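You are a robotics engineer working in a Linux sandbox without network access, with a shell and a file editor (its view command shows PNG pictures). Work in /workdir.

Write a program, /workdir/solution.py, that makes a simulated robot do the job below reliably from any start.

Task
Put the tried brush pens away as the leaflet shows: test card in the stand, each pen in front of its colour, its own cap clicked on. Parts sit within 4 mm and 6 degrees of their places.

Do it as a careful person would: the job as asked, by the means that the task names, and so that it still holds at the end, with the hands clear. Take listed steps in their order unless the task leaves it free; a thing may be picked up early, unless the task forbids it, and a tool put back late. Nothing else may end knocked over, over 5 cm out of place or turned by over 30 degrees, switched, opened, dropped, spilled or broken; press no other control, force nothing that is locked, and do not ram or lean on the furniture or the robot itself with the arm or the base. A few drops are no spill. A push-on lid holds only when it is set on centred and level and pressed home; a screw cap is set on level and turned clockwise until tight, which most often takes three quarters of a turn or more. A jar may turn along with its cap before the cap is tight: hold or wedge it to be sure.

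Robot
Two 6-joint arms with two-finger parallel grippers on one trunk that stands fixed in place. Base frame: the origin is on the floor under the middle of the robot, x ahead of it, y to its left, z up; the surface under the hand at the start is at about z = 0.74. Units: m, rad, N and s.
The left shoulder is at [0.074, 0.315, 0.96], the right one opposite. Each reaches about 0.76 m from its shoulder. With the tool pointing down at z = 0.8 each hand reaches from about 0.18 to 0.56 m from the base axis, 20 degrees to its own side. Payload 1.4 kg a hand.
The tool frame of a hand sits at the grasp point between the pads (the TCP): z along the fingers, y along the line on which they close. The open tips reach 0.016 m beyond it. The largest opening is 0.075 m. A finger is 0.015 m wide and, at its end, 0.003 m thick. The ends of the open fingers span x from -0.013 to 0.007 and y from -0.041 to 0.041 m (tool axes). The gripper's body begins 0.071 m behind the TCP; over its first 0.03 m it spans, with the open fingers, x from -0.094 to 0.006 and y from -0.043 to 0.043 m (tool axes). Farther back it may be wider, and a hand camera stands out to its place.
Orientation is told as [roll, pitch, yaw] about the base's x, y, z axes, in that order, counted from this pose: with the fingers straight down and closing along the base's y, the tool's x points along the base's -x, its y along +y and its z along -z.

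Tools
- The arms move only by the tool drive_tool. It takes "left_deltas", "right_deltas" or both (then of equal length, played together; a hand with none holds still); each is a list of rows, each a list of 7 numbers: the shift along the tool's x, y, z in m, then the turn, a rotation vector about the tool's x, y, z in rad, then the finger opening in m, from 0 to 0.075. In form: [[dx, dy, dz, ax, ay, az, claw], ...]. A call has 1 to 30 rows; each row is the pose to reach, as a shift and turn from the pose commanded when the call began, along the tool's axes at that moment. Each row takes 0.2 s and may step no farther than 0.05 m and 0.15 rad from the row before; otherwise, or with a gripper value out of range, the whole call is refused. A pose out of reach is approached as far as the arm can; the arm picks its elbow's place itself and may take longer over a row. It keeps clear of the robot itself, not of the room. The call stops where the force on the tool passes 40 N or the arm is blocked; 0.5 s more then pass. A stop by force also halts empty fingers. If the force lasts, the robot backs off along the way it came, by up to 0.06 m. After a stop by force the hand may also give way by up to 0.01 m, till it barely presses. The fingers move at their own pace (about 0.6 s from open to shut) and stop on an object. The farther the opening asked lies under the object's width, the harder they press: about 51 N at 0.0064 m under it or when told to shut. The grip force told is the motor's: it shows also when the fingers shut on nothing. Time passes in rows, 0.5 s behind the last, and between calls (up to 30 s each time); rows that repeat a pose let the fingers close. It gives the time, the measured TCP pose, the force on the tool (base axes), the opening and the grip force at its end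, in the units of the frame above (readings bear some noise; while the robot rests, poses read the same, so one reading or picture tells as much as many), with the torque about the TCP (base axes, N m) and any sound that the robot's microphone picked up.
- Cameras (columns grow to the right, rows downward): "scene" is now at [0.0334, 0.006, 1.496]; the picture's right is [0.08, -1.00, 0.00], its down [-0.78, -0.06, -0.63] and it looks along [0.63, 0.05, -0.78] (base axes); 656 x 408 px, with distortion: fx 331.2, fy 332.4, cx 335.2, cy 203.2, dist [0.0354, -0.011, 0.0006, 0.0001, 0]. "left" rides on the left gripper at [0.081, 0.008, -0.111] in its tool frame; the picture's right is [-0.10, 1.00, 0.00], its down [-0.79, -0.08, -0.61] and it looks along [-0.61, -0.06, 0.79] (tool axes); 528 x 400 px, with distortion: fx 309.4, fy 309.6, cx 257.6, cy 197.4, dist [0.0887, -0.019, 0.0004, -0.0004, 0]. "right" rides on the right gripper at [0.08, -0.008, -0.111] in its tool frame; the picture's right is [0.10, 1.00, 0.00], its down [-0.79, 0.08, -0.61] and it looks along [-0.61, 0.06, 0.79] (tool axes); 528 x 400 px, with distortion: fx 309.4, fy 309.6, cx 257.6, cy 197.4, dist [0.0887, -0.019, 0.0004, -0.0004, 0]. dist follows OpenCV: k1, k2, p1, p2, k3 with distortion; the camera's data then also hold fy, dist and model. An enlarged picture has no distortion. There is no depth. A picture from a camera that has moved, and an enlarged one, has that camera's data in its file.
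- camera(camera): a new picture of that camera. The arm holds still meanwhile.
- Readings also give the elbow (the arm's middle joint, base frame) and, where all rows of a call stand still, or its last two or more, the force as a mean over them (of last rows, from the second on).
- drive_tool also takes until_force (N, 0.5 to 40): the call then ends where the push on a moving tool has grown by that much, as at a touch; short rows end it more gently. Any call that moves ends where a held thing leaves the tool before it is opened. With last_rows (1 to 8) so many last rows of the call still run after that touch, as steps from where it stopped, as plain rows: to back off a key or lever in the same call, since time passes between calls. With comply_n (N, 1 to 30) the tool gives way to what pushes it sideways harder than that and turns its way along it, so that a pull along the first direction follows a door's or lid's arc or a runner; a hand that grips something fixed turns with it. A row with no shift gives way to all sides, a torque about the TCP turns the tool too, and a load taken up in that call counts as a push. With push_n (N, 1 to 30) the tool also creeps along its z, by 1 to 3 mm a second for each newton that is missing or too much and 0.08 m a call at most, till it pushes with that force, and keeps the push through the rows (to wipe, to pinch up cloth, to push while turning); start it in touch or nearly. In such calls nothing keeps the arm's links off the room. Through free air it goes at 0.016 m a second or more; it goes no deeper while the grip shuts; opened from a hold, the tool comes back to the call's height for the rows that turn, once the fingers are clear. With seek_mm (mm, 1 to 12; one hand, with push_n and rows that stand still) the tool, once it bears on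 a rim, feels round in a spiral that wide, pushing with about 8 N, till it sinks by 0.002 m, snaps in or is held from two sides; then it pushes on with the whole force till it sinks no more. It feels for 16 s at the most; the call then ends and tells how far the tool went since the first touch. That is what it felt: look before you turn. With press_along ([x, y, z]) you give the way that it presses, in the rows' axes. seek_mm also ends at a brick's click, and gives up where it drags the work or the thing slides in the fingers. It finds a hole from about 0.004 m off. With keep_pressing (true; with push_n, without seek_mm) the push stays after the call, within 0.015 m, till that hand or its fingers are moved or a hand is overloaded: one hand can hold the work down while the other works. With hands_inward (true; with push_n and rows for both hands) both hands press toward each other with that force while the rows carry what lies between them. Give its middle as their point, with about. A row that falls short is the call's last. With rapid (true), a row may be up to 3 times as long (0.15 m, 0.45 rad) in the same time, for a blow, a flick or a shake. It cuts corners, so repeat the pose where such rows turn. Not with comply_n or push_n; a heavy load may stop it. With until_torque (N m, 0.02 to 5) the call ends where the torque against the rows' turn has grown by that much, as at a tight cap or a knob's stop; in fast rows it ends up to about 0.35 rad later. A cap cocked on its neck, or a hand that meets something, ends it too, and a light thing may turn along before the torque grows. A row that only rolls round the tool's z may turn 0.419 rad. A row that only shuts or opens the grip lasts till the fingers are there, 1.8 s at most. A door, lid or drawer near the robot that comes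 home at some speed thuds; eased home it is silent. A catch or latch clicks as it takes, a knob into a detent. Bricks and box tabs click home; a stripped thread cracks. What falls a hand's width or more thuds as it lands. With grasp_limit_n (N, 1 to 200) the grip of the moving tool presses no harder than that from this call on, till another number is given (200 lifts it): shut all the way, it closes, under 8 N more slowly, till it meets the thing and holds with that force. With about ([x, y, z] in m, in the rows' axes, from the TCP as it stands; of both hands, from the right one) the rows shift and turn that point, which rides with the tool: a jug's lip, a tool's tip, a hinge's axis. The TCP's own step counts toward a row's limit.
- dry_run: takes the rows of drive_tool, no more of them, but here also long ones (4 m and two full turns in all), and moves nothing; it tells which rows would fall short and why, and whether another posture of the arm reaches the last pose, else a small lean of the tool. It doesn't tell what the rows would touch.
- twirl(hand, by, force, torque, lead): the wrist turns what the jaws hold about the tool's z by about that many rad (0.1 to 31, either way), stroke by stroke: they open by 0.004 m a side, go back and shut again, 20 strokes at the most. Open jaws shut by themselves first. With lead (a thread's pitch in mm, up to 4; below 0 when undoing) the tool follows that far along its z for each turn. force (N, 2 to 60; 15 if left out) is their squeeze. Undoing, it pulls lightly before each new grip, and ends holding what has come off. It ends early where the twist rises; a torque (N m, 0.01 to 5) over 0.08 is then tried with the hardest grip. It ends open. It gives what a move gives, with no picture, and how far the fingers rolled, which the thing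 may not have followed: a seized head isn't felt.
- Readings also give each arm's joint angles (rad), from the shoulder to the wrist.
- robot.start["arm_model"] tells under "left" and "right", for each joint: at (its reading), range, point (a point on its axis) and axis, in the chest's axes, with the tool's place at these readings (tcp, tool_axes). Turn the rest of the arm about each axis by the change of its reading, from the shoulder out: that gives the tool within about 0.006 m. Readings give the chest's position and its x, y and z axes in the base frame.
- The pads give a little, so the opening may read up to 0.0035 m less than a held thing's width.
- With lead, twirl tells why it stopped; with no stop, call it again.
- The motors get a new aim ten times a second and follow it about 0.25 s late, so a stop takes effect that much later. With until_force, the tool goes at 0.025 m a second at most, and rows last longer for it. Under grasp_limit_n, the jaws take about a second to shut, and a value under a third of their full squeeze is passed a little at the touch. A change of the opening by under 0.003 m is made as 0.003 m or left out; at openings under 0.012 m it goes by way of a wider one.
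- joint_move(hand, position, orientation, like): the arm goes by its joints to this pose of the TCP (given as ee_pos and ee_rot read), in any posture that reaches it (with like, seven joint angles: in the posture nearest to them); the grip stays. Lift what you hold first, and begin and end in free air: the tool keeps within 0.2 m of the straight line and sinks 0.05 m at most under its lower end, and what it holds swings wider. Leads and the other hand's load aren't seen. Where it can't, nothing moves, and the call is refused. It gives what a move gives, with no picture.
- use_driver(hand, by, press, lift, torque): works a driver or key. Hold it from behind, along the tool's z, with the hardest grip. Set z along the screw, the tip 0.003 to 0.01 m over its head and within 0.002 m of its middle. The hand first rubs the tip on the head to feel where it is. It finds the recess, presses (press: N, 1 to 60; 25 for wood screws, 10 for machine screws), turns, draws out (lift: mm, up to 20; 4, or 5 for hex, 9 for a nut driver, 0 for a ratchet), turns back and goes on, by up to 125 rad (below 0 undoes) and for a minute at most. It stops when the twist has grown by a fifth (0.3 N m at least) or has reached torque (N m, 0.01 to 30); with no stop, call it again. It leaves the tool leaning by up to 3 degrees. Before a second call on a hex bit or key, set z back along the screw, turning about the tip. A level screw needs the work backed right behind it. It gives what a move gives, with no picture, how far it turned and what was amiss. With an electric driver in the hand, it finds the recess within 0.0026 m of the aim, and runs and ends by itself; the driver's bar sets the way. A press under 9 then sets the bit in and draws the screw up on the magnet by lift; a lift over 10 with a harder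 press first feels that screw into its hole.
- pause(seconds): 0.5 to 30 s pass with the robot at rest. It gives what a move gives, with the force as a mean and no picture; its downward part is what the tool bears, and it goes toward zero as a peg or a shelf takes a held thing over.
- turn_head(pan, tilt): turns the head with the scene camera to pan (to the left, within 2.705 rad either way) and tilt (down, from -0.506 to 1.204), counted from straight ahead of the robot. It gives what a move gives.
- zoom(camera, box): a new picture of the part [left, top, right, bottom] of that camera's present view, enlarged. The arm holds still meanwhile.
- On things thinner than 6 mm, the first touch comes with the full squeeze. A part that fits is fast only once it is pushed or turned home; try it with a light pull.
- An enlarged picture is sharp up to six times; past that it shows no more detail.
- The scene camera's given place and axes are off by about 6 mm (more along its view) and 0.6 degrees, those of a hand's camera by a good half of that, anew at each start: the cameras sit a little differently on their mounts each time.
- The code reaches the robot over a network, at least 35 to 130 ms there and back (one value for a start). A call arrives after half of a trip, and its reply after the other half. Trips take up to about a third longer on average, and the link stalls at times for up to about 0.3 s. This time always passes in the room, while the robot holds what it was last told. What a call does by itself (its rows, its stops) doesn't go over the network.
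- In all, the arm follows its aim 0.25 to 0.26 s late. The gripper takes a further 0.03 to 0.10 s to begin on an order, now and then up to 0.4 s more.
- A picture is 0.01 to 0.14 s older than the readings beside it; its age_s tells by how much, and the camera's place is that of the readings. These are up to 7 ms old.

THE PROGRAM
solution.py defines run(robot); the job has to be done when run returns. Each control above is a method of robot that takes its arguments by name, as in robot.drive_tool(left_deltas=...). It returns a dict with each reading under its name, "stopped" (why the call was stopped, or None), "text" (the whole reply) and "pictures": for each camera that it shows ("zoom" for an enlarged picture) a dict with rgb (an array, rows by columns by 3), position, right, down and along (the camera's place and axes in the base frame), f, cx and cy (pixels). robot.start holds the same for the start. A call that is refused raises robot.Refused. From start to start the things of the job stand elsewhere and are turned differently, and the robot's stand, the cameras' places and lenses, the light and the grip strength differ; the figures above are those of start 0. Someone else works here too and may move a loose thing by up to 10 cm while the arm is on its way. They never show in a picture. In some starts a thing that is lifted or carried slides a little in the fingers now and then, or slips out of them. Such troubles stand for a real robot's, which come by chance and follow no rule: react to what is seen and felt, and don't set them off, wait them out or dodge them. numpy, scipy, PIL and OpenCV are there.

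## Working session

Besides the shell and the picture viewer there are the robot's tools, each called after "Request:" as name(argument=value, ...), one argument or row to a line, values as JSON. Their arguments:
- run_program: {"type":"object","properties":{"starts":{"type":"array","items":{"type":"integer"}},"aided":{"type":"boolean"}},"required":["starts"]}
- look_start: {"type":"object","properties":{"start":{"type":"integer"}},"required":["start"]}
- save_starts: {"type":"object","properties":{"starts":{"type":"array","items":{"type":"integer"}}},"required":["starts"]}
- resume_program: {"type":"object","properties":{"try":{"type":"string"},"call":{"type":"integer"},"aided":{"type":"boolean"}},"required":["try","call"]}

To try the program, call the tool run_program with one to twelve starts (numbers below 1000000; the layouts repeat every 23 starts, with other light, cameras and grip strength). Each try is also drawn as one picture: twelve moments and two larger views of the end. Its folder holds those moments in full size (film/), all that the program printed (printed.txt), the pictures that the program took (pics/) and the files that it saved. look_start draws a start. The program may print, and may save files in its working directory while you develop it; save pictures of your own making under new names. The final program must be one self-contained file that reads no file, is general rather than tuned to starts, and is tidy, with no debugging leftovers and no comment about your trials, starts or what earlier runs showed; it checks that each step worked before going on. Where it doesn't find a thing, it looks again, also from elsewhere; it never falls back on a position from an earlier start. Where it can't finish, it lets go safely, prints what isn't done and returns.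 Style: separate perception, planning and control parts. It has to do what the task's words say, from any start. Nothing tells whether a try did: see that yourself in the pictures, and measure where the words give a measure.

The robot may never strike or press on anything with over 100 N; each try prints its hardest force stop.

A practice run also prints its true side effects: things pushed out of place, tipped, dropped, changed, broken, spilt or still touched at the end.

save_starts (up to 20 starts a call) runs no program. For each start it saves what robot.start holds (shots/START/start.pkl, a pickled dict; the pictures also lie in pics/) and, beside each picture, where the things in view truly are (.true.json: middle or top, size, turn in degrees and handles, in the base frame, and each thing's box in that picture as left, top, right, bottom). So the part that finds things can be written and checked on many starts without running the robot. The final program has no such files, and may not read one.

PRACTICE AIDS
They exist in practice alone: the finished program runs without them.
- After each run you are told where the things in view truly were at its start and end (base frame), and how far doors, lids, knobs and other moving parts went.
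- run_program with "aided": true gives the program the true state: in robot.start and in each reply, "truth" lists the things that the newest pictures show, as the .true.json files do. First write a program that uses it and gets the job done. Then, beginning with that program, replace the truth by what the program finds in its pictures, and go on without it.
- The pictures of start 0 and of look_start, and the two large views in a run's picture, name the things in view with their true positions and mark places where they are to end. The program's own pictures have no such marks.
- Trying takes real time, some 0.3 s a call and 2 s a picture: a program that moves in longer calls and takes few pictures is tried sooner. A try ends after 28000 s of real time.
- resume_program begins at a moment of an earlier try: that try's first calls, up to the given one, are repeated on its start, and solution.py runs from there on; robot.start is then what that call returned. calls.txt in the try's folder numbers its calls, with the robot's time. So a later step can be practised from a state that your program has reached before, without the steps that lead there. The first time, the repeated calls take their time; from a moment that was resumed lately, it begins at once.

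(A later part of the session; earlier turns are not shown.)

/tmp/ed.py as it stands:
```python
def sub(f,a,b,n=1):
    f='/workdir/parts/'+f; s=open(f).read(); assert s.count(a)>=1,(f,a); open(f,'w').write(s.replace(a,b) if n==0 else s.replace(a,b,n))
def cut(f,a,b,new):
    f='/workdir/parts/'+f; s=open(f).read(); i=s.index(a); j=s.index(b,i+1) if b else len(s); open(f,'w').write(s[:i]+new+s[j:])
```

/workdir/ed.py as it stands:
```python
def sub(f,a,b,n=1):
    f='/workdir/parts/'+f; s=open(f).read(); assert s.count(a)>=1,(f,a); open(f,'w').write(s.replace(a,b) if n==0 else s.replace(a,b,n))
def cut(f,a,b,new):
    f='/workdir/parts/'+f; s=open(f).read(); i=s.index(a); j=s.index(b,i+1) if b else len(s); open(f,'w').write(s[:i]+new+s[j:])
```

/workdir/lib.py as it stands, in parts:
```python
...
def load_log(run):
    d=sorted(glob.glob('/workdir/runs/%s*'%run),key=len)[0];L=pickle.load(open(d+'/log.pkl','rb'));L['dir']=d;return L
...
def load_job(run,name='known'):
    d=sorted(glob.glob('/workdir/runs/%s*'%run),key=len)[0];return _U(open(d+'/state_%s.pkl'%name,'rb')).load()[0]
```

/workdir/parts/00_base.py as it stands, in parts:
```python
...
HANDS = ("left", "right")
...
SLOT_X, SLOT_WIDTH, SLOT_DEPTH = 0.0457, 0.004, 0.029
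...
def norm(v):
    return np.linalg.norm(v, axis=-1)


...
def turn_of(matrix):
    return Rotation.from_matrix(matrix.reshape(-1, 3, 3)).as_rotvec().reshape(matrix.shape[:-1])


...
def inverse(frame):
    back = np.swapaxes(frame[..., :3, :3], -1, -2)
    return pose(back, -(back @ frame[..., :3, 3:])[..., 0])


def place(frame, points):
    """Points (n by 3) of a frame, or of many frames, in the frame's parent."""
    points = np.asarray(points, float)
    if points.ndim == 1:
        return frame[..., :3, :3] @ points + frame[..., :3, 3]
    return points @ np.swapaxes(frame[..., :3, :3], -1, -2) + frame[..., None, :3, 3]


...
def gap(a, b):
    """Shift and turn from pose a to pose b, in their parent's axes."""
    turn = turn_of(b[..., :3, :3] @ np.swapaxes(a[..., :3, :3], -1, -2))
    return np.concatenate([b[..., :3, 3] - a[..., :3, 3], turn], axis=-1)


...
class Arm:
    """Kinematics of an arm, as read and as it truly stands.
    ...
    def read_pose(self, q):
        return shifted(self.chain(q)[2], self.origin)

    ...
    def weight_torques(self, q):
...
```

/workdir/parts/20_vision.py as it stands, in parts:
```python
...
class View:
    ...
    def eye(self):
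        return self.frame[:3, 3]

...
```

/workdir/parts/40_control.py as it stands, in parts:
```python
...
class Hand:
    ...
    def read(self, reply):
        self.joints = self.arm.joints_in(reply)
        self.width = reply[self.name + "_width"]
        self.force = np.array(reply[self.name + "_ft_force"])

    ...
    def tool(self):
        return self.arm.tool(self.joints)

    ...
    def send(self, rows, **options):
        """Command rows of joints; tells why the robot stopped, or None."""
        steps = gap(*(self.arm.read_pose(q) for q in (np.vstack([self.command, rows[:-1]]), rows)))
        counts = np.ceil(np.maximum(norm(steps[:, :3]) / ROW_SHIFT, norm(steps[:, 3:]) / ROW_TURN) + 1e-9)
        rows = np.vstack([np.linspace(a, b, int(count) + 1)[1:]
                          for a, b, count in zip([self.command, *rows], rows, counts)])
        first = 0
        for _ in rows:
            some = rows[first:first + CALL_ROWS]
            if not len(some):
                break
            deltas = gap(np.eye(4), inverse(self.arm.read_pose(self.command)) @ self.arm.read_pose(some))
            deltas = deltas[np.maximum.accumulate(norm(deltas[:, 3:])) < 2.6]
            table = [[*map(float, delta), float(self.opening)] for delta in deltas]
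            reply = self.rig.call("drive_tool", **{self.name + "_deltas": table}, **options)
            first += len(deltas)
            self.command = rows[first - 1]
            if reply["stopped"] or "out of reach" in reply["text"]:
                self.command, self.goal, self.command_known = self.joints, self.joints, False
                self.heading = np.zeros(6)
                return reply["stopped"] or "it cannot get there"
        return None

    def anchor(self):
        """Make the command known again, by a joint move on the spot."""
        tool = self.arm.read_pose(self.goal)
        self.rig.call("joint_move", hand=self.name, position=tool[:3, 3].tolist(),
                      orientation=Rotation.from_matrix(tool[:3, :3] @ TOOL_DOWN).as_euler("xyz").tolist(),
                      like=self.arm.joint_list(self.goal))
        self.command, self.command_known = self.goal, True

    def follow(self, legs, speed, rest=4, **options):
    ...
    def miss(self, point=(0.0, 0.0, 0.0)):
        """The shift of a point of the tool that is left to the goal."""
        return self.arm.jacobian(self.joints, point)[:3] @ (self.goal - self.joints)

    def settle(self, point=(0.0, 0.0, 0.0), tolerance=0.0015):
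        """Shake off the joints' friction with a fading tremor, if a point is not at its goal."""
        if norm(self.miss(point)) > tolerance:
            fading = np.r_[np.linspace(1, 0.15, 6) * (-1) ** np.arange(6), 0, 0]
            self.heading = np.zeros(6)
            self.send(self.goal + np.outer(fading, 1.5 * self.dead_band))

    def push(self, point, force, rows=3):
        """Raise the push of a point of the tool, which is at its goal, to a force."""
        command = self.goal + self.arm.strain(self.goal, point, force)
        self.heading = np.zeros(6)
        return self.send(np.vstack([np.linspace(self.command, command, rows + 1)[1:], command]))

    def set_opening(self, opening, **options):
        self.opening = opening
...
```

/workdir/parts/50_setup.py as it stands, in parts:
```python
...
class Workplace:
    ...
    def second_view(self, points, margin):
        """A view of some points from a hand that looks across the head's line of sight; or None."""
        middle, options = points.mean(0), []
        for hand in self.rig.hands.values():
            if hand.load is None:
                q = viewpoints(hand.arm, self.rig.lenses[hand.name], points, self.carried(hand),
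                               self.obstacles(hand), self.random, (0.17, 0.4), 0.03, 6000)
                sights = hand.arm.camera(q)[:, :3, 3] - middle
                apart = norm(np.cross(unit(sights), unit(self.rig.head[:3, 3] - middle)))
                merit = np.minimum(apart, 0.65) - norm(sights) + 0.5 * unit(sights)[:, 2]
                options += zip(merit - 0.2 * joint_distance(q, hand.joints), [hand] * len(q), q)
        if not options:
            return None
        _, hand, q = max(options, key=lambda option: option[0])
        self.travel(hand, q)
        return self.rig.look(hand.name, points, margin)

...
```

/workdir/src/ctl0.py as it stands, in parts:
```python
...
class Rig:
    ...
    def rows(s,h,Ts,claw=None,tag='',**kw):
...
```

```bash
cd /workdir && awk -F'[# ]' '$2>=470 && $2<=600' runs/021_start250/notes.txt | cut -c1-165 | head -60
```

```text
#472 907s   sight r1.3:49/63 s0.6:0/0 l0.3:65/78 1 [ 1.3  0.5 -0.4 -0.1  4.   0. ] err[ 2 -1  1] tilt 1.8/2
#475 915s   down [ 4.7 -0.   4.4] [-1.1 -4.9 -5.4] [-4.9 -3.4  4. ]
#479 917s   sight r1.4:51/65 s0.5:0/0 l0.3:66/77 1 [-1.  -0.1 -0.3 -0.5 -0.9  0.9] err[2 1 2] tilt 1.9/2
#482 925s   down [ 4.2 -0.5  3.1] [-2.9 -6.3 -7.2] [-1.2 -1.3  3.2]
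#486 927s   sight r1.3:46/64 s0.6:0/0 l0.3:65/77 1 [-0.3  0.1  0.1  0.1 -0.5 -0.3] err[2 1 2] tilt 2.7/3
#489 935s   down [4.4 1.4 5. ] [ 1.8 -0.8  0.2] [0.8 0.5 1.7]
#492 942s   left ([0.624, 0.093, 0.817], 0)
#492 942s DONE red pen True ([0.624, 0.093, 0.817], 0)
#495 952s stand [-0.  0.  0.]
#497 952s state 497
#500 958s   seen True (array([ 1.4,  3. , -1.2]), 'err[6 2 0] tilt 90.7/90')
#502 961s   seen True (array([-0. ,  1.3,  0.5]), 'err[6 4 1] tilt 90.7/90')
#502 961s pick orange pen left 1.41 phi-60 s45 0.032 dip 61
#505 969s   close_in left miss [-2.4  0.4 -1.1]
#509 973s   grip phi-59 s51 -> phi-59 s49 1 0.91 err[6 2 2] tilt 90.7/90
#509 973s hand over left 1.33 phi-120 s82
#514 983s   grip phi-59 s49 -> phi-60 s48 1 0.74 err[4 1 1] tilt 44.3/44
#516 989s   close_in right miss [2.1 0.6 0.4]
#522 994s   grip phi-120 s81 -> phi-121 s81 1 0.69 err[3 2 1] tilt 44.6/44
#522 994s mount right 0.00 phi-121 s81
#527 1005s   sight r1.4:39/65 s0.5:0/0 l0.3:57/76 1 [-1.1 -0.2 -1.2 -0.1  0.7  0.3] err[2 0 1] tilt 1.3/1
#530 1013s   down [ 3.7 -0.3  4.6] [-3.4 -4.2 -7.8] [-0.7  0.1  6.2]
#534 1015s   sight r1.4:54/64 s0.5:0/0 l0.3:46/80 1 [ 2.1  0.4  0.6 -0.4  1.1  0.6] err[ 2 -1  1] tilt 2.1/2
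#537 1023s   down [6.  0.1 6.3] [-1.5 -4.2 -5.4] [-1.3 -0.5  5.6]
#541 1025s   sight r1.4:50/64 s0.5:0/0 l0.3:46/79 1 [-0.3  0.  -0.1  0.1  0.6 -0.3] err[2 1 1] tilt 1.8/2
#544 1033s   down [ 5.4 -0.9  4.1] [-4.  -2.7 -6. ] [-3.2 -3.6  2.8]
#548 1036s   sight r1.4:53/66 s0.5:0/0 l0.3:47/80 1 [ 0.5 -0.5  0.3 -0.2  3.5  0.4] err[ 3 -2  0] tilt 1.9/2
#551 1043s   down [ 3.2 -1.6  2.7] [-2.  -3.2 -5.3] [-4.2 -2.7  4.3]
#555 1046s   sight r1.8:51/65 s0.5:0/0 l0.3:47/80 1 [ 0.1  0.1  0.2 -0.3  2.3  0.5] err[ 2 -2  0] tilt 1.6/2
#558 1053s   down [5.6 0.9 6.8] [-0.7 -3.1 -4.9] [-1.5 -0.8  5. ]
#562 1056s   sight r1.4:47/64 s0.5:0/0 l0.3:47/78 1 [-1.4  0.2 -0.7  0.1  0.3 -0.3] err[1 0 1] tilt 1.7/2
#565 1063s   down [ 2.8 -0.7  1.2] [-1.9 -2.8 -6.3] [-1.6 -1.4  4.4]
#569 1066s   sight r1.4:50/65 s0.5:0/0 l0.3:48/80 1 [ 1.1 -0.4  0.4 -0.3  0.7  0.6] err[ 3 -1  1] tilt 1.5/2
#572 1073s   down [ 3.1 -0.3  3.1] [-1.8 -2.6 -5.4] [-1.7 -0.2  5.9]
#576 1075s   sight r1.4:47/65 s0.5:0/0 l0.3:45/80 2 [ 0.7  0.2  0.7  0.3  4.4 -0.5] err[ 3 -2  0] tilt 1.9/2
#579 1083s   down [5.4 1.  5.1] [-1.5 -3.4 -4.6] [-4.2 -3.2  5.5]
#582 1090s   left ([0.634, 0.058, 0.845], 1)
#582 1090s DONE orange pen True ([0.634, 0.058, 0.845], 1)
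#586 1103s stand [ 0. -0. -0.]
#586 1103s NOT SEATED orange pen
```

```bash
cd /workdir && cat > t18.py <<'E'
exec(open('lib.py').read())
for run in sys.argv[1:]:
    L=load_log(run);A={n:Arm(n) for n in HANDS};rows=[]
    for s in L['sends']:
        r=s['rows']
        if len(r)==8 and norm(r[-1]-s['goal'])<1e-9 and norm(r[0]-r[1])>0.01:
            rows.append(np.r_[s['hand']=='left',(s['goal']-s['q'])*1e3,A[s['hand']].weight_torques(s['q'])[1:3],s['q'][1:3],s['n']])
    R=np.array(rows)
    for h in (0,1):
        X=R[R[:,0]==h]
        for lo,hi in((0,9),(9,12),(12,20)):
            Y=X[(X[:,7]>=lo)&(X[:,7]<hi)]
            if len(Y): print(run[-3:],'RL'[h],'tau',lo,len(Y),'mean',Y[:,1:7].mean(0).round(1),'sd',Y[:,1:7].std(0).round(1))
E
python3 t18.py 021_start250 021_start235 021_start231 021_start230 021_start249
```

```text
250 R tau 0 2 mean [  2.3  -1.6  -8.5   4.   -4.7 -12.4] sd [0.  1.  1.6 1.8 1.6 0.2]
250 R tau 9 2 mean [ 1.  -3.5 -6.1  3.5 -7.9 -7.9] sd [1.4 2.4 1.1 2.5 6.4 6.6]
250 R tau 12 49 mean [  0.7   2.9 -11.2  -5.  -11.5 -12.4] sd [1.  3.1 7.8 5.3 3.4 4.8]
250 L tau 0 3 mean [ 0.4 -1.1 -3.8  1.7 -3.2 -1.7] sd [1.2 0.8 0.8 1.8 1.2 0.6]
250 L tau 9 2 mean [-1.9  0.6 -2.5  1.   1.2 -2.4] sd [1.5 1.  1.3 0.4 3.2 4.4]
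250 L tau 12 6 mean [ 1.   1.3 -5.  -8.3 -2.2 -4.8] sd [ 0.7  4.8 15.1  8.9  1.8  4.3]
235 R tau 0 7 mean [ -5.6  -2.1  -2.4  15.1  15.  -14. ] sd [4.5 4.4 4.8 5.3 6.2 8.2]
235 R tau 9 3 mean [ -1.8   8.3 -17.1  37.4   4.5 -27.5] sd [ 1.3  5.1  9.9 11.2  6.1 11.5]
235 R tau 12 77 mean [  3.2 -17.2  35.7 -14.1   7.4  -3.1] sd [ 1.4 10.9 22.7 12.7  3.2  6. ]
235 L tau 0 2 mean [-0.3 -0.7  0.9 -0.7 -3.8  3.5] sd [1.1 1.6 1.3 0.2 0.  0.8]
235 L tau 9 5 mean [ 0.8  0.5  0.7 -0.6  0.8 -0.7] sd [1.2 1.2 2.  2.1 4.  1.8]
235 L tau 12 8 mean [ 0.1 -4.1  6.2 -7.3 -3.6 -2.4] sd [ 0.7  3.4 11.2 10.8  3.5  5.4]
231 R tau 0 4 mean [-0.2  0.9 -1.8 -1.1 -0.1 -5.9] sd [ 1.5  4.   2.7  3.1  5.1 11.2]
231 R tau 9 8 mean [-0.9  0.3 -0.7 -8.8 -5.  -0.1] sd [ 1.4  3.1  2.6 10.   7.4  1.8]
231 R tau 12 28 mean [  0.6 -15.4  22.8 -18.7 -11.9  -2.4] sd [ 1.  10.6 22.6 14.2  7.1  2.3]
231 L tau 0 3 mean [ 1.2 -1.9  3.1 -0.5  0.3  0.3] sd [1.2 1.  0.5 0.4 2.2 1.7]
231 L tau 9 2 mean [ 0.9 -1.2  0.9 -1.1  1.1  3.2] sd [0.3 1.  2.1 1.2 1.8 1.2]
231 L tau 12 2 mean [  1.3 -13.6  10.5 -10.7   6.2   0.8] sd [ 0.3 12.3  2.8 11.9  6.2  0.9]
230 R tau 0 4 mean [-1.7  3.1 -5.8  1.5  1.2 -2.1] sd [2.  2.6 1.9 1.8 2.7 1.7]
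230 R tau 9 2 mean [  0.    1.8 -11.2   3.8  -0.9  -2. ] sd [1.3 2.  0.9 3.1 0.2 0.3]
230 R tau 12 9 mean [ 0.1  0.2 -2.1  1.5  0.9  1.4] sd [1.3 5.8 9.8 6.6 2.2 3.3]
230 L tau 0 1 mean [-1.9 -2.1 -0.8  2.1  0.6  1.9] sd [0. 0. 0. 0. 0. 0.]
230 L tau 9 9 mean [-2.4  1.2 -2.6  2.4 -0.9 -2.1] sd [1.7 4.4 9.5 4.6 2.1 3.8]
230 L tau 12 2 mean [ -0.3   7.  -10.2   5.3  -1.4  -1. ] sd [ 0.5  6.5 16.1  5.7  0.8  3.3]
249 R tau 0 6 mean [ 0.3 -0.2 -2.  -0.5 -0.3 -2.8] sd [0.6 1.6 1.2 5.9 2.6 3. ]
249 R tau 9 4 mean [-0.5  0.3 -1.2 -0.6  0.6  1.3] sd [0.7 0.6 1.3 2.9 0.7 1.8]
249 R tau 12 5 mean [-0.1 -1.6  0.7 -1.9  3.5 -0.6] sd [ 0.7  2.7 12.   3.8  6.4  3.6]
249 L tau 0 3 mean [-2.2  1.4  1.3  1.2 -2.3 -3.3] sd [0.6 0.3 1.8 1.7 2.3 1.9]
```

```bash
cd /workdir && cat > t19.py <<'E'
exec(open('lib.py').read())
run,h,lo,hi,step=sys.argv[1],sys.argv[2],*map(int,sys.argv[3:6])
L=load_log(run);a=Arm(h);k=0
print('anchors',[c['n'] for c in L['calls'] if c['control']=='joint_move' and c['kw']['hand']==h])
for s in L['sends']:
    r=s['rows']
    if s['hand']==h and lo<=s['n']<=hi and len(r)==8 and norm(r[-1]-s['goal'])<1e-9 and norm(r[0]-r[1])>0.01:
        k+=1
        if k%step==0:
            g=gap(np.eye(4),inverse(a.read_pose(s['goal']))@a.read_pose(s['q']))
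            print(s['n'],'tool-axes off',(g*1e3).round(1),'q',s['goal'].round(2))
E
python3 t19.py 021_start235 right 0 1500 6; python3 t19.py 021_start250 right 0 1500 5
```

```text
anchors [1]
235 tool-axes off [ -3.6  -2.4   3.7  10.1 -10.1   2.7] q [ 0.66  1.14  0.89  0.04 -0.35  0.22]
282 tool-axes off [ 0.2 -2.   4.6 11.2 -2.  -5.3] q [ 0.72  1.28  0.63  0.19 -0.64  0.36]
326 tool-axes off [ -9.    0.4   2.4   6.7 -16.2  10. ] q [ 0.72  1.24  0.73  0.09 -0.65  0.35]
368 tool-axes off [ 1.8 -3.4  4.3 13.2  3.2 -6.7] q [ 0.72  1.23  0.78  0.03 -0.66  0.33]
412 tool-axes off [-4.7 -1.2  3.8  7.2 -8.   0.5] q [ 0.72  1.23  0.78  0.02 -0.66  0.33]
488 tool-axes off [-1.8 -2.7  3.4 13.5 -2.1  8.1] q [ 0.65  1.13  0.86  0.21 -0.55  0.39]
530 tool-axes off [ -5.8  -0.9   2.7   6.1 -11.3   6.4] q [ 0.65  1.14  0.84  0.22 -0.55  0.39]
574 tool-axes off [-2.5 -1.1  3.   9.5 -7.9  8.2] q [ 0.65  1.13  0.85  0.2  -0.55  0.38]
619 tool-axes off [-1.4 -0.8  3.1 11.3 -0.1  7.3] q [ 0.65  1.13  0.87  0.19 -0.55  0.38]
663 tool-axes off [-1.6 -1.6  2.8  8.4 -1.2  5.6] q [ 0.65  1.13  0.87  0.19 -0.56  0.38]
755 tool-axes off [ -1.    0.4   2.5   4.5 -14.5   1. ] q [ 0.21  0.4   2.38 -0.89  0.9   0.89]
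1025 tool-axes off [ -0.8  -0.2   2.1  -0.6 -14.2   7.3] q [0.08 0.58 1.58 0.88 1.12 0.04]
1223 tool-axes off [-1.9 -0.5  0.6 13.6 -5.9  6.6] q [-0.04  0.81  1.49  0.64  0.79 -1.22]
1391 tool-axes off [-0.8 -1.7 -1.4 12.9 -5.3  7. ] q [ 0.19  1.09  0.49  1.    0.56 -0.64]
anchors [1, 964]
311 tool-axes off [  7.    1.5  -0.5 -10.2  18.4   9.1] q [ 0.67  1.18  0.76  0.22 -0.34  0.19]
349 tool-axes off [ 5.2  0.8 -1.6 -5.2 19.8  7.6] q [ 0.67  1.18  0.77  0.21 -0.34  0.19]
384 tool-axes off [ 4.5  1.4 -1.  -9.  15.5 13.5] q [ 0.68  1.17  0.79  0.19 -0.34  0.19]
422 tool-axes off [  3.5   0.9  -1.1 -12.2  13.4  12.2] q [ 0.68  1.17  0.8   0.18 -0.35  0.19]
457 tool-axes off [ 6.8 -0.2 -0.2 -5.4 19.2 10.3] q [ 0.68  1.15  0.83  0.16 -0.35  0.19]
529 tool-axes off [ 5.  -0.1  0.5 -7.  17.4  4.3] q [ 0.66  1.12  0.86  0.26 -0.53  0.35]
564 tool-axes off [ 1.9  0.3 -0.8 -4.8 12.4  4.6] q [ 0.66  1.12  0.86  0.25 -0.54  0.34]
665 tool-axes off [  3.3   0.9   0.2 -11.2  13.    7.2] q [ 0.53  1.15  0.65  0.62 -0.17  0.18]
752 tool-axes off [ 5.5  0.1  0.2 -7.5 18.9  6.6] q [ 0.51  1.09  0.76  0.63 -0.34  0.36]
891 tool-axes off [ 5.   0.5  1.9 -4.2 15.1  6.9] q [ 0.36  0.86  1.2   0.35 -0.25  0.24]
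```

```bash
cd /workdir && cat > t19b.py <<'E'
exec(open('lib.py').read())
run,h,lo,hi=sys.argv[1],sys.argv[2],*map(int,sys.argv[3:5])
L=load_log(run);a=Arm(h);C={c['n']:c for c in L['calls']}
for s in L['sends']:
    r=s['rows']
    if s['hand']==h and lo<=s['n']<=hi and len(r)>4 and norm(r[-1]-r[-3])<1e-9:
        g=gap(np.eye(4),inverse(a.read_pose(s['goal']))@a.read_pose(s['q']))
        print(s['n'],len(r),(g*1e3).round().astype(int),'room %.2f'%np.minimum(r-Arm.LOW,Arm.HIGH-r).min(),'F%.0f'%norm(C[s['n']]['r'][h+'_ft_force']))
E
python3 t19b.py 021_start250 right 0 310 | awk '{printf "%s | ", $0} NR%2==0{print ""}'
```

```text
28 33 [ -3  -4   1  15 -10  -1] room 0.15 F4 | 31 36 [ 0 -1  0  2 -4 -4] room 0.20 F4 | 
33 16 [-1  0 -2  6 -8  2] room 0.20 F4 | 35 30 [ 2 -1  0  1  8 -5] room 0.05 F2 | 
38 33 [ 0 -1 -1 -1 -1  0] room 0.33 F2 | 40 25 [ 1 -1  0  2  6  2] room 0.51 F4 | 
42 30 [-2 -1 -1  2 -6  4] room 0.06 F3 | 63 30 [ 2 -2 -1  5  5  4] room 0.11 F3 | 
73 29 [ 0 -1 -1  4 -2 -2] room 0.14 F2 | 75 10 [ 0  0  0 -4  0 -1] room 0.49 F3 | 
76 11 [-1  0  0  0  1  1] room 0.26 F6 | 77 17 [ 2  1 -1 -7 -1 -2] room 0.26 F5 | 
79 15 [  0   2  -1 -11   7   7] room 0.35 F6 | 80 12 [  6  -1  -2  -4  17 -19] room 0.29 F6 | 
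83 32 [ -2   5   0 -12 -10  15] room 0.31 F2 | 95 20 [ 1  1  0 -1  4  5] room 0.35 F2 | 
97 10 [ 1  0  0  1  6 -2] room 0.38 F2 | 98 11 [ 0  0 -1  4  8  2] room 0.40 F2 | 
103 28 [-1 -3  0 10 -7  4] room 0.44 F3 | 114 15 [ 1 -1  0  0  3 -1] room 0.53 F3 | 
145 10 [ 1 -2  0  4  2  0] room 0.94 F1 | 152 25 [ 1 -1  0  3  5  2] room 0.17 F1 | 
154 10 [ 0 -1  0  2 -4  0] room 0.47 F3 | 155 11 [ 0 -1  0 -1 -7 -4] room 0.49 F3 | 
161 7 [ 0 -3  0 14 -4  5] room 0.48 F2 | 173 15 [ 0  0  1  0 -2 -5] room 0.55 F1 | 
188 33 [ 1  0  0  0 -1  3] room 0.18 F2 | 210 33 [ 1 -4  1  7  9 25] room 0.25 F2 | 
227 11 [-2 -5  1 10 11 16] room 0.42 F6 | 231 13 [ 3 -4  2 -1 10 17] room 0.33 F5 | 
270 24 [ 0 -2 -1 -3  1 19] room 0.14 F3 | 273 10 [ 1 -1  0 -9  7 23] room 0.43 F3 | 
275 11 [  3   0   0 -11   6  19] room 0.47 F3 | 283 21 [ 4  2 -2 -7 19  6] room 0.45 F5 | 
289 7 [ 5  1 -2 -5 21  5] room 0.43 F3 | 291 11 [ -7   3  -2 -13 -24  23] room 0.43 F6 | 
292 9 [ 4  2  2 -3  5 14] room 0.46 F6 | 296 8 [ 7  2  1 -6 15  9] room 0.44 F3 | 
298 11 [ -6   3  -1 -11 -19  22] room 0.44 F8 | 299 9 [ 7  1  1 -4 19 13] room 0.45 F1 | 
303 8 [ 4  1 -1 -9 15 12] room 0.41 F4 | 305 11 [ -6   3  -1 -13 -13  21] room 0.42 F7 | 
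306 9 [ 8  1  0 -4 27  7] room 0.41 F5 | 310 8 [  6   1   0 -10  21   8] room 0.42 F2 | 
```

```bash
cd /workdir && python3 t19.py 021_start231 right 0 1500 3 | cut -c1-120; grep -n "^#\(1[0-9][0-9]\|2[0-5][0-9]\) " runs/021_start250/notes.txt | grep -v sight | cut -d: -f2- | cut -c1-130 | head -50
```

```text
anchors [1]
193 tool-axes off [ 0.6 -1.7  0.5  5.  -2.   2.7] q [ 0.22  0.18  2.3  -0.51  0.65  1.17]
256 tool-axes off [ 1.8  1.1  0.5 -3.1  1.6 -1.8] q [ 0.56  1.2   0.53  0.68 -0.39  0.44]
354 tool-axes off [ 0.5 -0.3 -0.1  1.9  2.7  0.2] q [ 0.43  0.93  1.07  0.4  -0.31  0.34]
464 tool-axes off [ 4.6  0.1  1.6 -1.1 11.8 -2.8] q [ 0.52  1.14  0.45  0.77 -0.18  0.21]
682 tool-axes off [-2.2 -1.1 -0.2 -1.3 -6.1 21.5] q [ 0.46  0.28  2.43 -1.21  0.85 -0.87]
741 tool-axes off [  1.2   2.4   1.6 -20.1   0.9  13. ] q [ 0.26  1.06  0.6   0.84  0.55 -0.59]
769 tool-axes off [  3.4   2.7   2.2 -19.3   6.2  16.3] q [ 0.26  1.07  0.58  0.85  0.55 -0.59]
797 tool-axes off [  4.4   2.6   3.5 -21.4   6.8  16.1] q [ 0.26  1.08  0.57  0.86  0.55 -0.59]
842 tool-axes off [  0.4   1.    1.5 -16.8  -1.2   8.9] q [ 0.26  1.08  0.57  0.86  0.54 -0.59]
877 tool-axes off [ -2.6   1.2   0.3 -12.6  -3.6   3.6] q [ 0.26  1.07  0.58  0.85  0.55 -0.59]
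901 tool-axes off [  3.    2.3   2.2 -16.2   7.3  15.7] q [ 0.26  1.07  0.57  0.86  0.55 -0.59]
929 tool-axes off [  2.9   3.1   2.1 -18.9   4.4  12.9] q [ 0.25  1.01  0.73  0.72  0.57 -0.57]
1001 tool-axes off [ -3.1   3.8   0.  -13.8  -6.1   9.8] q [ 0.5   0.76  1.58  0.84  0.79 -1.59]
#102 237s   grip y1 z11 a179.6 f-1 -> y1 z11 a179.6 f-1 1 1.00 err[2 1 4] tilt 111.0/111
#102 237s hand over right 4.21 y92 z115 a-85.0 f+1
#106 253s   grip y1 z11 a179.6 f-1 -> y-2 z11 a-179.8 f-1 1 1.00 err[2 0 1] tilt 90.2/90
#108 258s   close_in left miss [-1.3 -0.4  0. ]
#112 264s   grip y91 z116 a-85.4 f+1 -> y91 z116 a-85.5 f+1 1 1.00 err[1 0 0] tilt 90.1/90
#112 264s mount left 2.21 y91 z116 a-85.5 f+1
#121 286s   depths 12 [ -0.7 -17.6] [-5.9  0.2  4.1]
#123 290s stand [-0.   0.   0.5]
#130 301s   depths 12 [ -0.7 -18.3] [-3.9  0.2  4. ]
#132 305s stand [ 0.  -0.  -0.3]
#140 318s   depths 12 [  5.8 -11.7] [-6.2  0.4  3. ]
#143 323s   depths 12 [ 5.7 -4. ] [ 2.3 -7.   5.6]
#143 323s SETBACK out of the left hand's reach 
#143 323s mount left 3.18 y79 z122 a-84.5 f+1
#147 330s hand over left 5.53 y0 z12 a180.0 f-1
#153 351s   grip y97 z118 a-86.9 f+1 -> y93 z117 a-87.5 f+1 1 1.00 err[-2  2  1] tilt 88.2/88
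#155 357s   close_in right miss [-0.2  0.3  1.5]
#159 362s   grip y-2 z13 a-179.6 f-1 -> y-2 z13 a-179.5 f-1 1 1.00 err[-4  2  0] tilt 88.1/88
#159 362s hand over right 4.20 y92 z115 a-85.0 f+1
#164 379s   grip y-2 z13 a-179.5 f-1 -> y-3 z13 a-179.5 f-1 1 1.00 err[-4  2  1] tilt 90.3/90
#167 387s   close_in left miss [-0.7  0.   0.9]
#171 392s   grip y91 z116 a-85.3 f+1 -> y91 z116 a-85.3 f+1 1 1.00 err[-4  2  0] tilt 90.5/90
#171 392s mount left 2.19 y91 z116 a-85.3 f+1
#181 417s   depths 12 [  3.1 -14.8] [-5.9 -0.6  4.5]
#184 421s   depths 12 [  1.4 -12.3] [-3.6 -3.1  5.4]
#184 421s SETBACK out of the left hand's reach 
#185 424s mount left 2.82 y92 z116 a-83.4 f+1
#195 448s   depths 15 [  3.2 -15.6] [-5.1  1.9  2.9]
#198 452s   depths 15 [ 0.1 -8.9] [-4.6 -1.4  3.2]
#200 457s stand [-5.5  2.  26.8]
#205 467s SETBACK the left hand was stopped: stopped in row 26 (left hand): the force on the tool passed its limit at 40 N (the re
#206 469s mount left 1.67 y95 z115 a-82.3 f+1
#218 495s   depths 12 [ 5.7 -9.1] [-4.8  0.2  2. ]
#221 500s   depths 12 [ 5.3 -3.1] [ 4.  -4.2  5.2]
#224 505s   depths 12 [ 5.7 -3.4] [ 2.  -7.2  2.9]
#224 505s SETBACK out of the left hand's reach 
#225 508s mount left 2.90 y91 z119 a-83.5 f+1
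#229 515s mount left 1.99 y101 z117 a-83.3 f+1
#239 537s   depths 12 [  6.1 -10.7] [-5.9  1.   3.6]
#242 542s   depths 12 [ 5.6 -1.8] [ 3.5 -3.5  4.4]
#245 547s   depths 12 [5.8 1.2] [ 3.  -4.   3.9]
#249 554s   through [0.672, -0.012, 0.813] 1 [-0.1  0.2  0.1]
#251 558s DONE card True ([0.672, -0.012, 0.813], 2)
#255 570s stand [ -1.4   5.5 -16. ]
#255 570s   card 1.00 [-0.3  0.3  3.   0.3 33.7  0.4] 4.9
#257 570s state 257
```

```bash
cd /workdir && cat > t20.py <<'E'
exec(open('lib.py').read())
run,h,lo,hi=sys.argv[1],sys.argv[2],*map(int,sys.argv[3:5])
L=load_log(run);j=load_job(run,sorted([f.split('_')[-1][:-4] for f in glob.glob(L['dir']+'/state_*')],key=int)[0]);a=j.rig.hands[h].arm;C={c['n']:c for c in L['calls']}
def d(F):
    F=inverse(j.stand)@F;c=place(F,[[0,.125,0],[0,-.125,0]])-[[SLOT_X,.125,0],[SLOT_X,-.125,0]]
    return '%s %s lean%.1f'%((c[0]*1e3).round(1),(c[1]*1e3).round(1),-np.degrees(turn_of(F[:3,:3])[1]))
ev=[(s['n'],'s',s) for s in L['sends'] if s['hand']==h]+[(v['n'],'v',v) for v in L['views'] if h in v['loads']]
g=None;last=None
for n,k,e in sorted(ev,key=lambda x:x[0]):
    if k=='v':
        if lo<=n<=hi and g is not None and norm(e['loads'][h][1]-g).max()>1e-9: print('   regrip -> act',d(a.tool(e['joints'][h])@e['loads'][h][1]))
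        g=e['loads'][h][1]
    elif lo<=n<=hi:
        g2=next((v['loads'][h][1] for v in L['views'] if v['n']>n and h in v['loads']),g)
        print(n,'cmd',d(a.tool(e['goal'])@g2),'| act',d(a.tool(e['q'])@g2),C[n]['r'][h+'_ft_force'])
E
python3 t20.py 021_start250 left 133 144;  python3 t20.py 021_start250 left 205 246
```

```text
135 cmd [ 1.8 -8.   5.9] [-1.7 -7.3 22.9] lean12.0 | act [-2.6 -8.8  6. ] [-6.3 -8.2 23.1] lean10.9 [-5.1, 0.9, 1.2]
136 cmd [ 1.8 -8.   5.9] [-1.7 -7.3 22.9] lean12.0 | act [ 1.9 -8.4  6.2] [-1.6 -7.8 23.2] lean11.8 [-4.9, 0.4, 1.4]
138 cmd [ 1.5 -8.  -6.9] [-2.  -7.3 10.2] lean12.0 | act [-1.1 -8.9 -5.9] [-4.9 -8.2 11.1] lean11.1 [-6.2, 0.4, 3.0]
   regrip -> act [-1.1 -8.9 -5.9] [-4.9 -8.2 11.1] lean11.1
141 cmd [ 1.6  1.5 -7.5] [ 2.1  1.5 -9.5] lean12.0 | act [ -4.5 -10.9  -0.9] [-15.2 -10.6   3.2] lean11.9 [2.3, -7.0, 5.6]
   regrip -> act [ -4.5 -10.9  -0.9] [-15.2 -10.6   3.2] lean11.9
144 cmd [-3.1 -8.  11.6] [-7.5 -7.4 28.4] lean15.0 | act [-5.1 -5.4  8.6] [-7.4 -4.9 24.1] lean14.1 [4.4, -1.0, 0.3]
205 cmd [-7.3 -6.6 -4.8] [-5.3 -6.  12.3] lean15.1 | act [-7.3 -6.6 -4.8] [-5.3 -6.  12.3] lean15.1 [-3.5, -0.2, 0.9]
206 cmd [-7.2 -6.6 40.3] [-5.2 -6.  57.3] lean15.1 | act [-8.6 -4.3 33.5] [-5.3 -3.8 49.1] lean14.2 [0.4, -0.5, -0.1]
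208 cmd [-11.2  -4.9  11.8] [-8.  -4.3 28.8] lean12.1 | act [-11.4  -5.3  12.3] [-7.1 -4.7 29.3] lean12.1 [-5.1, -0.1, 1.2]
   regrip -> act [-11.2  -5.2  12.1] [-7.  -4.6 29. ] lean12.0
213 cmd [-6.9 -4.7  5.9] [-3.7 -4.1 22.9] lean12.1 | act [-6.7 -5.3  8. ] [-3.5 -4.6 25.6] lean12.4 [-1.4, 0.4, 0.4]
214 cmd [-6.9 -4.7  5.9] [-3.7 -4.1 22.9] lean12.1 | act [-7.9 -4.3  4.9] [-4.1 -3.8 21.5] lean11.7 [0.8, -0.8, -0.4]
216 cmd [-7.2 -4.8 -6.9] [-4.  -4.2 10.2] lean12.1 | act [-8.  -4.7 -6.3] [-2.5 -4.1 10.6] lean11.2 [-4.8, 0.2, 2.0]
   regrip -> act [-8.  -4.7 -6.3] [-2.5 -4.1 10.6] lean11.2
219 cmd [-7.3  4.7 -7.5] [-0.1  4.8 -9.5] lean12.0 | act [-9.1 -2.2 -3.5] [-8.9 -2.2 -1.1] lean12.7 [4.0, -4.2, 5.2]
   regrip -> act [-9.1 -2.2 -3.5] [-8.9 -2.2 -1.1] lean12.7
222 cmd [-7.3  5.7 -7.5] [-0.2  5.8 -9.5] lean12.0 | act [-12.9  -7.3  -1.8] [-16.3  -7.2   3.4] lean12.1 [2.0, -7.2, 2.9]
   regrip -> act [-12.9  -7.3  -1.8] [-16.3  -7.2   3.4] lean12.1
225 cmd [-7.7 -2.3 39.4] [-4.3 -2.2 48.4] lean12.0 | act [-13.7  -1.3  36.1] [-8.6 -1.1 43.7] lean10.3 [-1.6, 0.3, -0.3]
226 cmd [-11.8  -4.9  11.6] [-9.5 -4.3 28.5] lean15.1 | act [-12.2  -5.7   9.4] [-8.4 -5.1 26.3] lean14.7 [4.3, -1.0, -0.4]
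   regrip -> act [-12.4  -5.9   9.9] [-8.7 -5.3 26.8] lean14.7
230 cmd [-11.2  -4.9  11.8] [-8.  -4.3 28.8] lean12.1 | act [-11.2  -4.3  12.6] [-6.9 -3.8 29.1] lean12.0 [-0.4, 1.0, 1.2]
   regrip -> act [-11.3  -4.2  12.1] [-6.8 -3.7 28.6] lean12.0
234 cmd [-6.9 -4.8  5.9] [-3.8 -4.2 22.9] lean12.1 | act [-9.4 -4.5  2.7] [-5.4 -4.  18.9] lean11.6 [-5.2, -0.3, 0.4]
235 cmd [-6.9 -4.8  5.9] [-3.8 -4.2 22.9] lean12.1 | act [-6.6 -4.8  5.3] [-2.6 -4.2 21.7] lean11.9 [-4.2, 1.1, 0.1]
237 cmd [-7.2 -4.8 -6.8] [-4.1 -4.2 10.2] lean12.1 | act [-9.3 -5.1 -5.8] [-6.1 -4.5 11.1] lean11.3 [-5.9, 1.0, 3.6]
   regrip -> act [-9.3 -5.1 -5.8] [-6.1 -4.5 11.1] lean11.3
240 cmd [-7.3  4.7 -7.5] [-0.1  4.8 -9.5] lean12.0 | act [-12.6  -5.7  -2. ] [-15.2  -5.6   4. ] lean12.1 [3.5, -3.5, 4.4]
   regrip -> act [-12.6  -5.7  -2. ] [-15.2  -5.6   4. ] lean12.1
243 cmd [-7.3  5.7 -7.5] [-0.2  5.8 -9.5] lean12.0 | act [-12.6  -2.7  -3.2] [-12.6  -2.6   1.5] lean11.8 [3.0, -4.0, 3.9]
   regrip -> act [-12.6  -2.7  -3.2] [-12.6  -2.6   1.5] lean11.8
246 cmd [-2.7 12.8 -9.9] [  9.3  13.1 -11.9] lean11.9 | act [ -5.   13.4 -13.3] [  7.3  13.7 -16.3] lean11.4 [-0.1, -0.3, -0.3]
```

```bash
cd /workdir && python3 - <<'E'
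from ed import *
sub('40_control.py','''                self.command, self.goal, self.command_known = self.joints, self.joints, False
                self.heading = np.zeros(6)
                return''','''                for hand in self.rig.hands.values():
                    hand.command, hand.goal, hand.command_known = hand.joints, hand.joints, False
                    hand.heading = np.zeros(6)
                return''')
sub('40_control.py','''        self.command, self.command_known = self.goal, True
''','''        self.command, self.command_known, self.heading = self.goal, True, np.zeros(6)
''')
cut('40_control.py','    def settle','    def push','''    def settle(self, point=(0.0, 0.0, 0.0), tolerance=0.0015):
        """Shake off the joints' friction with a fading tremor while a point is not at its goal.

        The miss that is left after a tremor is taken for an offset of the command.
        """
        fading = np.r_[np.linspace(1, 0.15, 6) * (-1) ** np.arange(6), 0, 0]
        for _ in range(3):
            if norm(self.miss(point)) > tolerance:
                self.heading = np.zeros(6)
                if self.send(self.goal + np.outer(fading, 1.5 * self.dead_band)) is None:
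                    left = np.clip(gap(*self.arm.read_pose(np.array([self.goal, self.joints]))) / LARGEST_OFFSET, -1, 1)
                    self.drift = self.drift + 0.7 * left * LARGEST_OFFSET

''')
E
sed -n 55,80p parts/40_control.py
```

```text
    def send(self, rows, **options):
        """Command rows of joints; tells why the robot stopped, or None."""
        steps = gap(*(self.arm.read_pose(q) for q in (np.vstack([self.command, rows[:-1]]), rows)))
        counts = np.ceil(np.maximum(norm(steps[:, :3]) / ROW_SHIFT, norm(steps[:, 3:]) / ROW_TURN) + 1e-9)
        rows = np.vstack([np.linspace(a, b, int(count) + 1)[1:]
                          for a, b, count in zip([self.command, *rows], rows, counts)])
        first = 0
        for _ in rows:
            some = rows[first:first + CALL_ROWS]
            if not len(some):
                break
            deltas = gap(np.eye(4), inverse(self.arm.read_pose(self.command)) @ self.arm.read_pose(some))
            deltas = deltas[np.maximum.accumulate(norm(deltas[:, 3:])) < 2.6]
            table = [[*map(float, delta), float(self.opening)] for delta in deltas]
            reply = self.rig.call("drive_tool", **{self.name + "_deltas": table}, **options)
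            first += len(deltas)
            self.command = rows[first - 1]
            if reply["stopped"] or "out of reach" in reply["text"]:
                for hand in self.rig.hands.values():
                    hand.command, hand.goal, hand.command_known = hand.joints, hand.joints, False
                    hand.heading = np.zeros(6)
                return reply["stopped"] or "it cannot get there"
        return None

    def anchor(self):
        """Make the command known again, by a joint move on the spot."""
```

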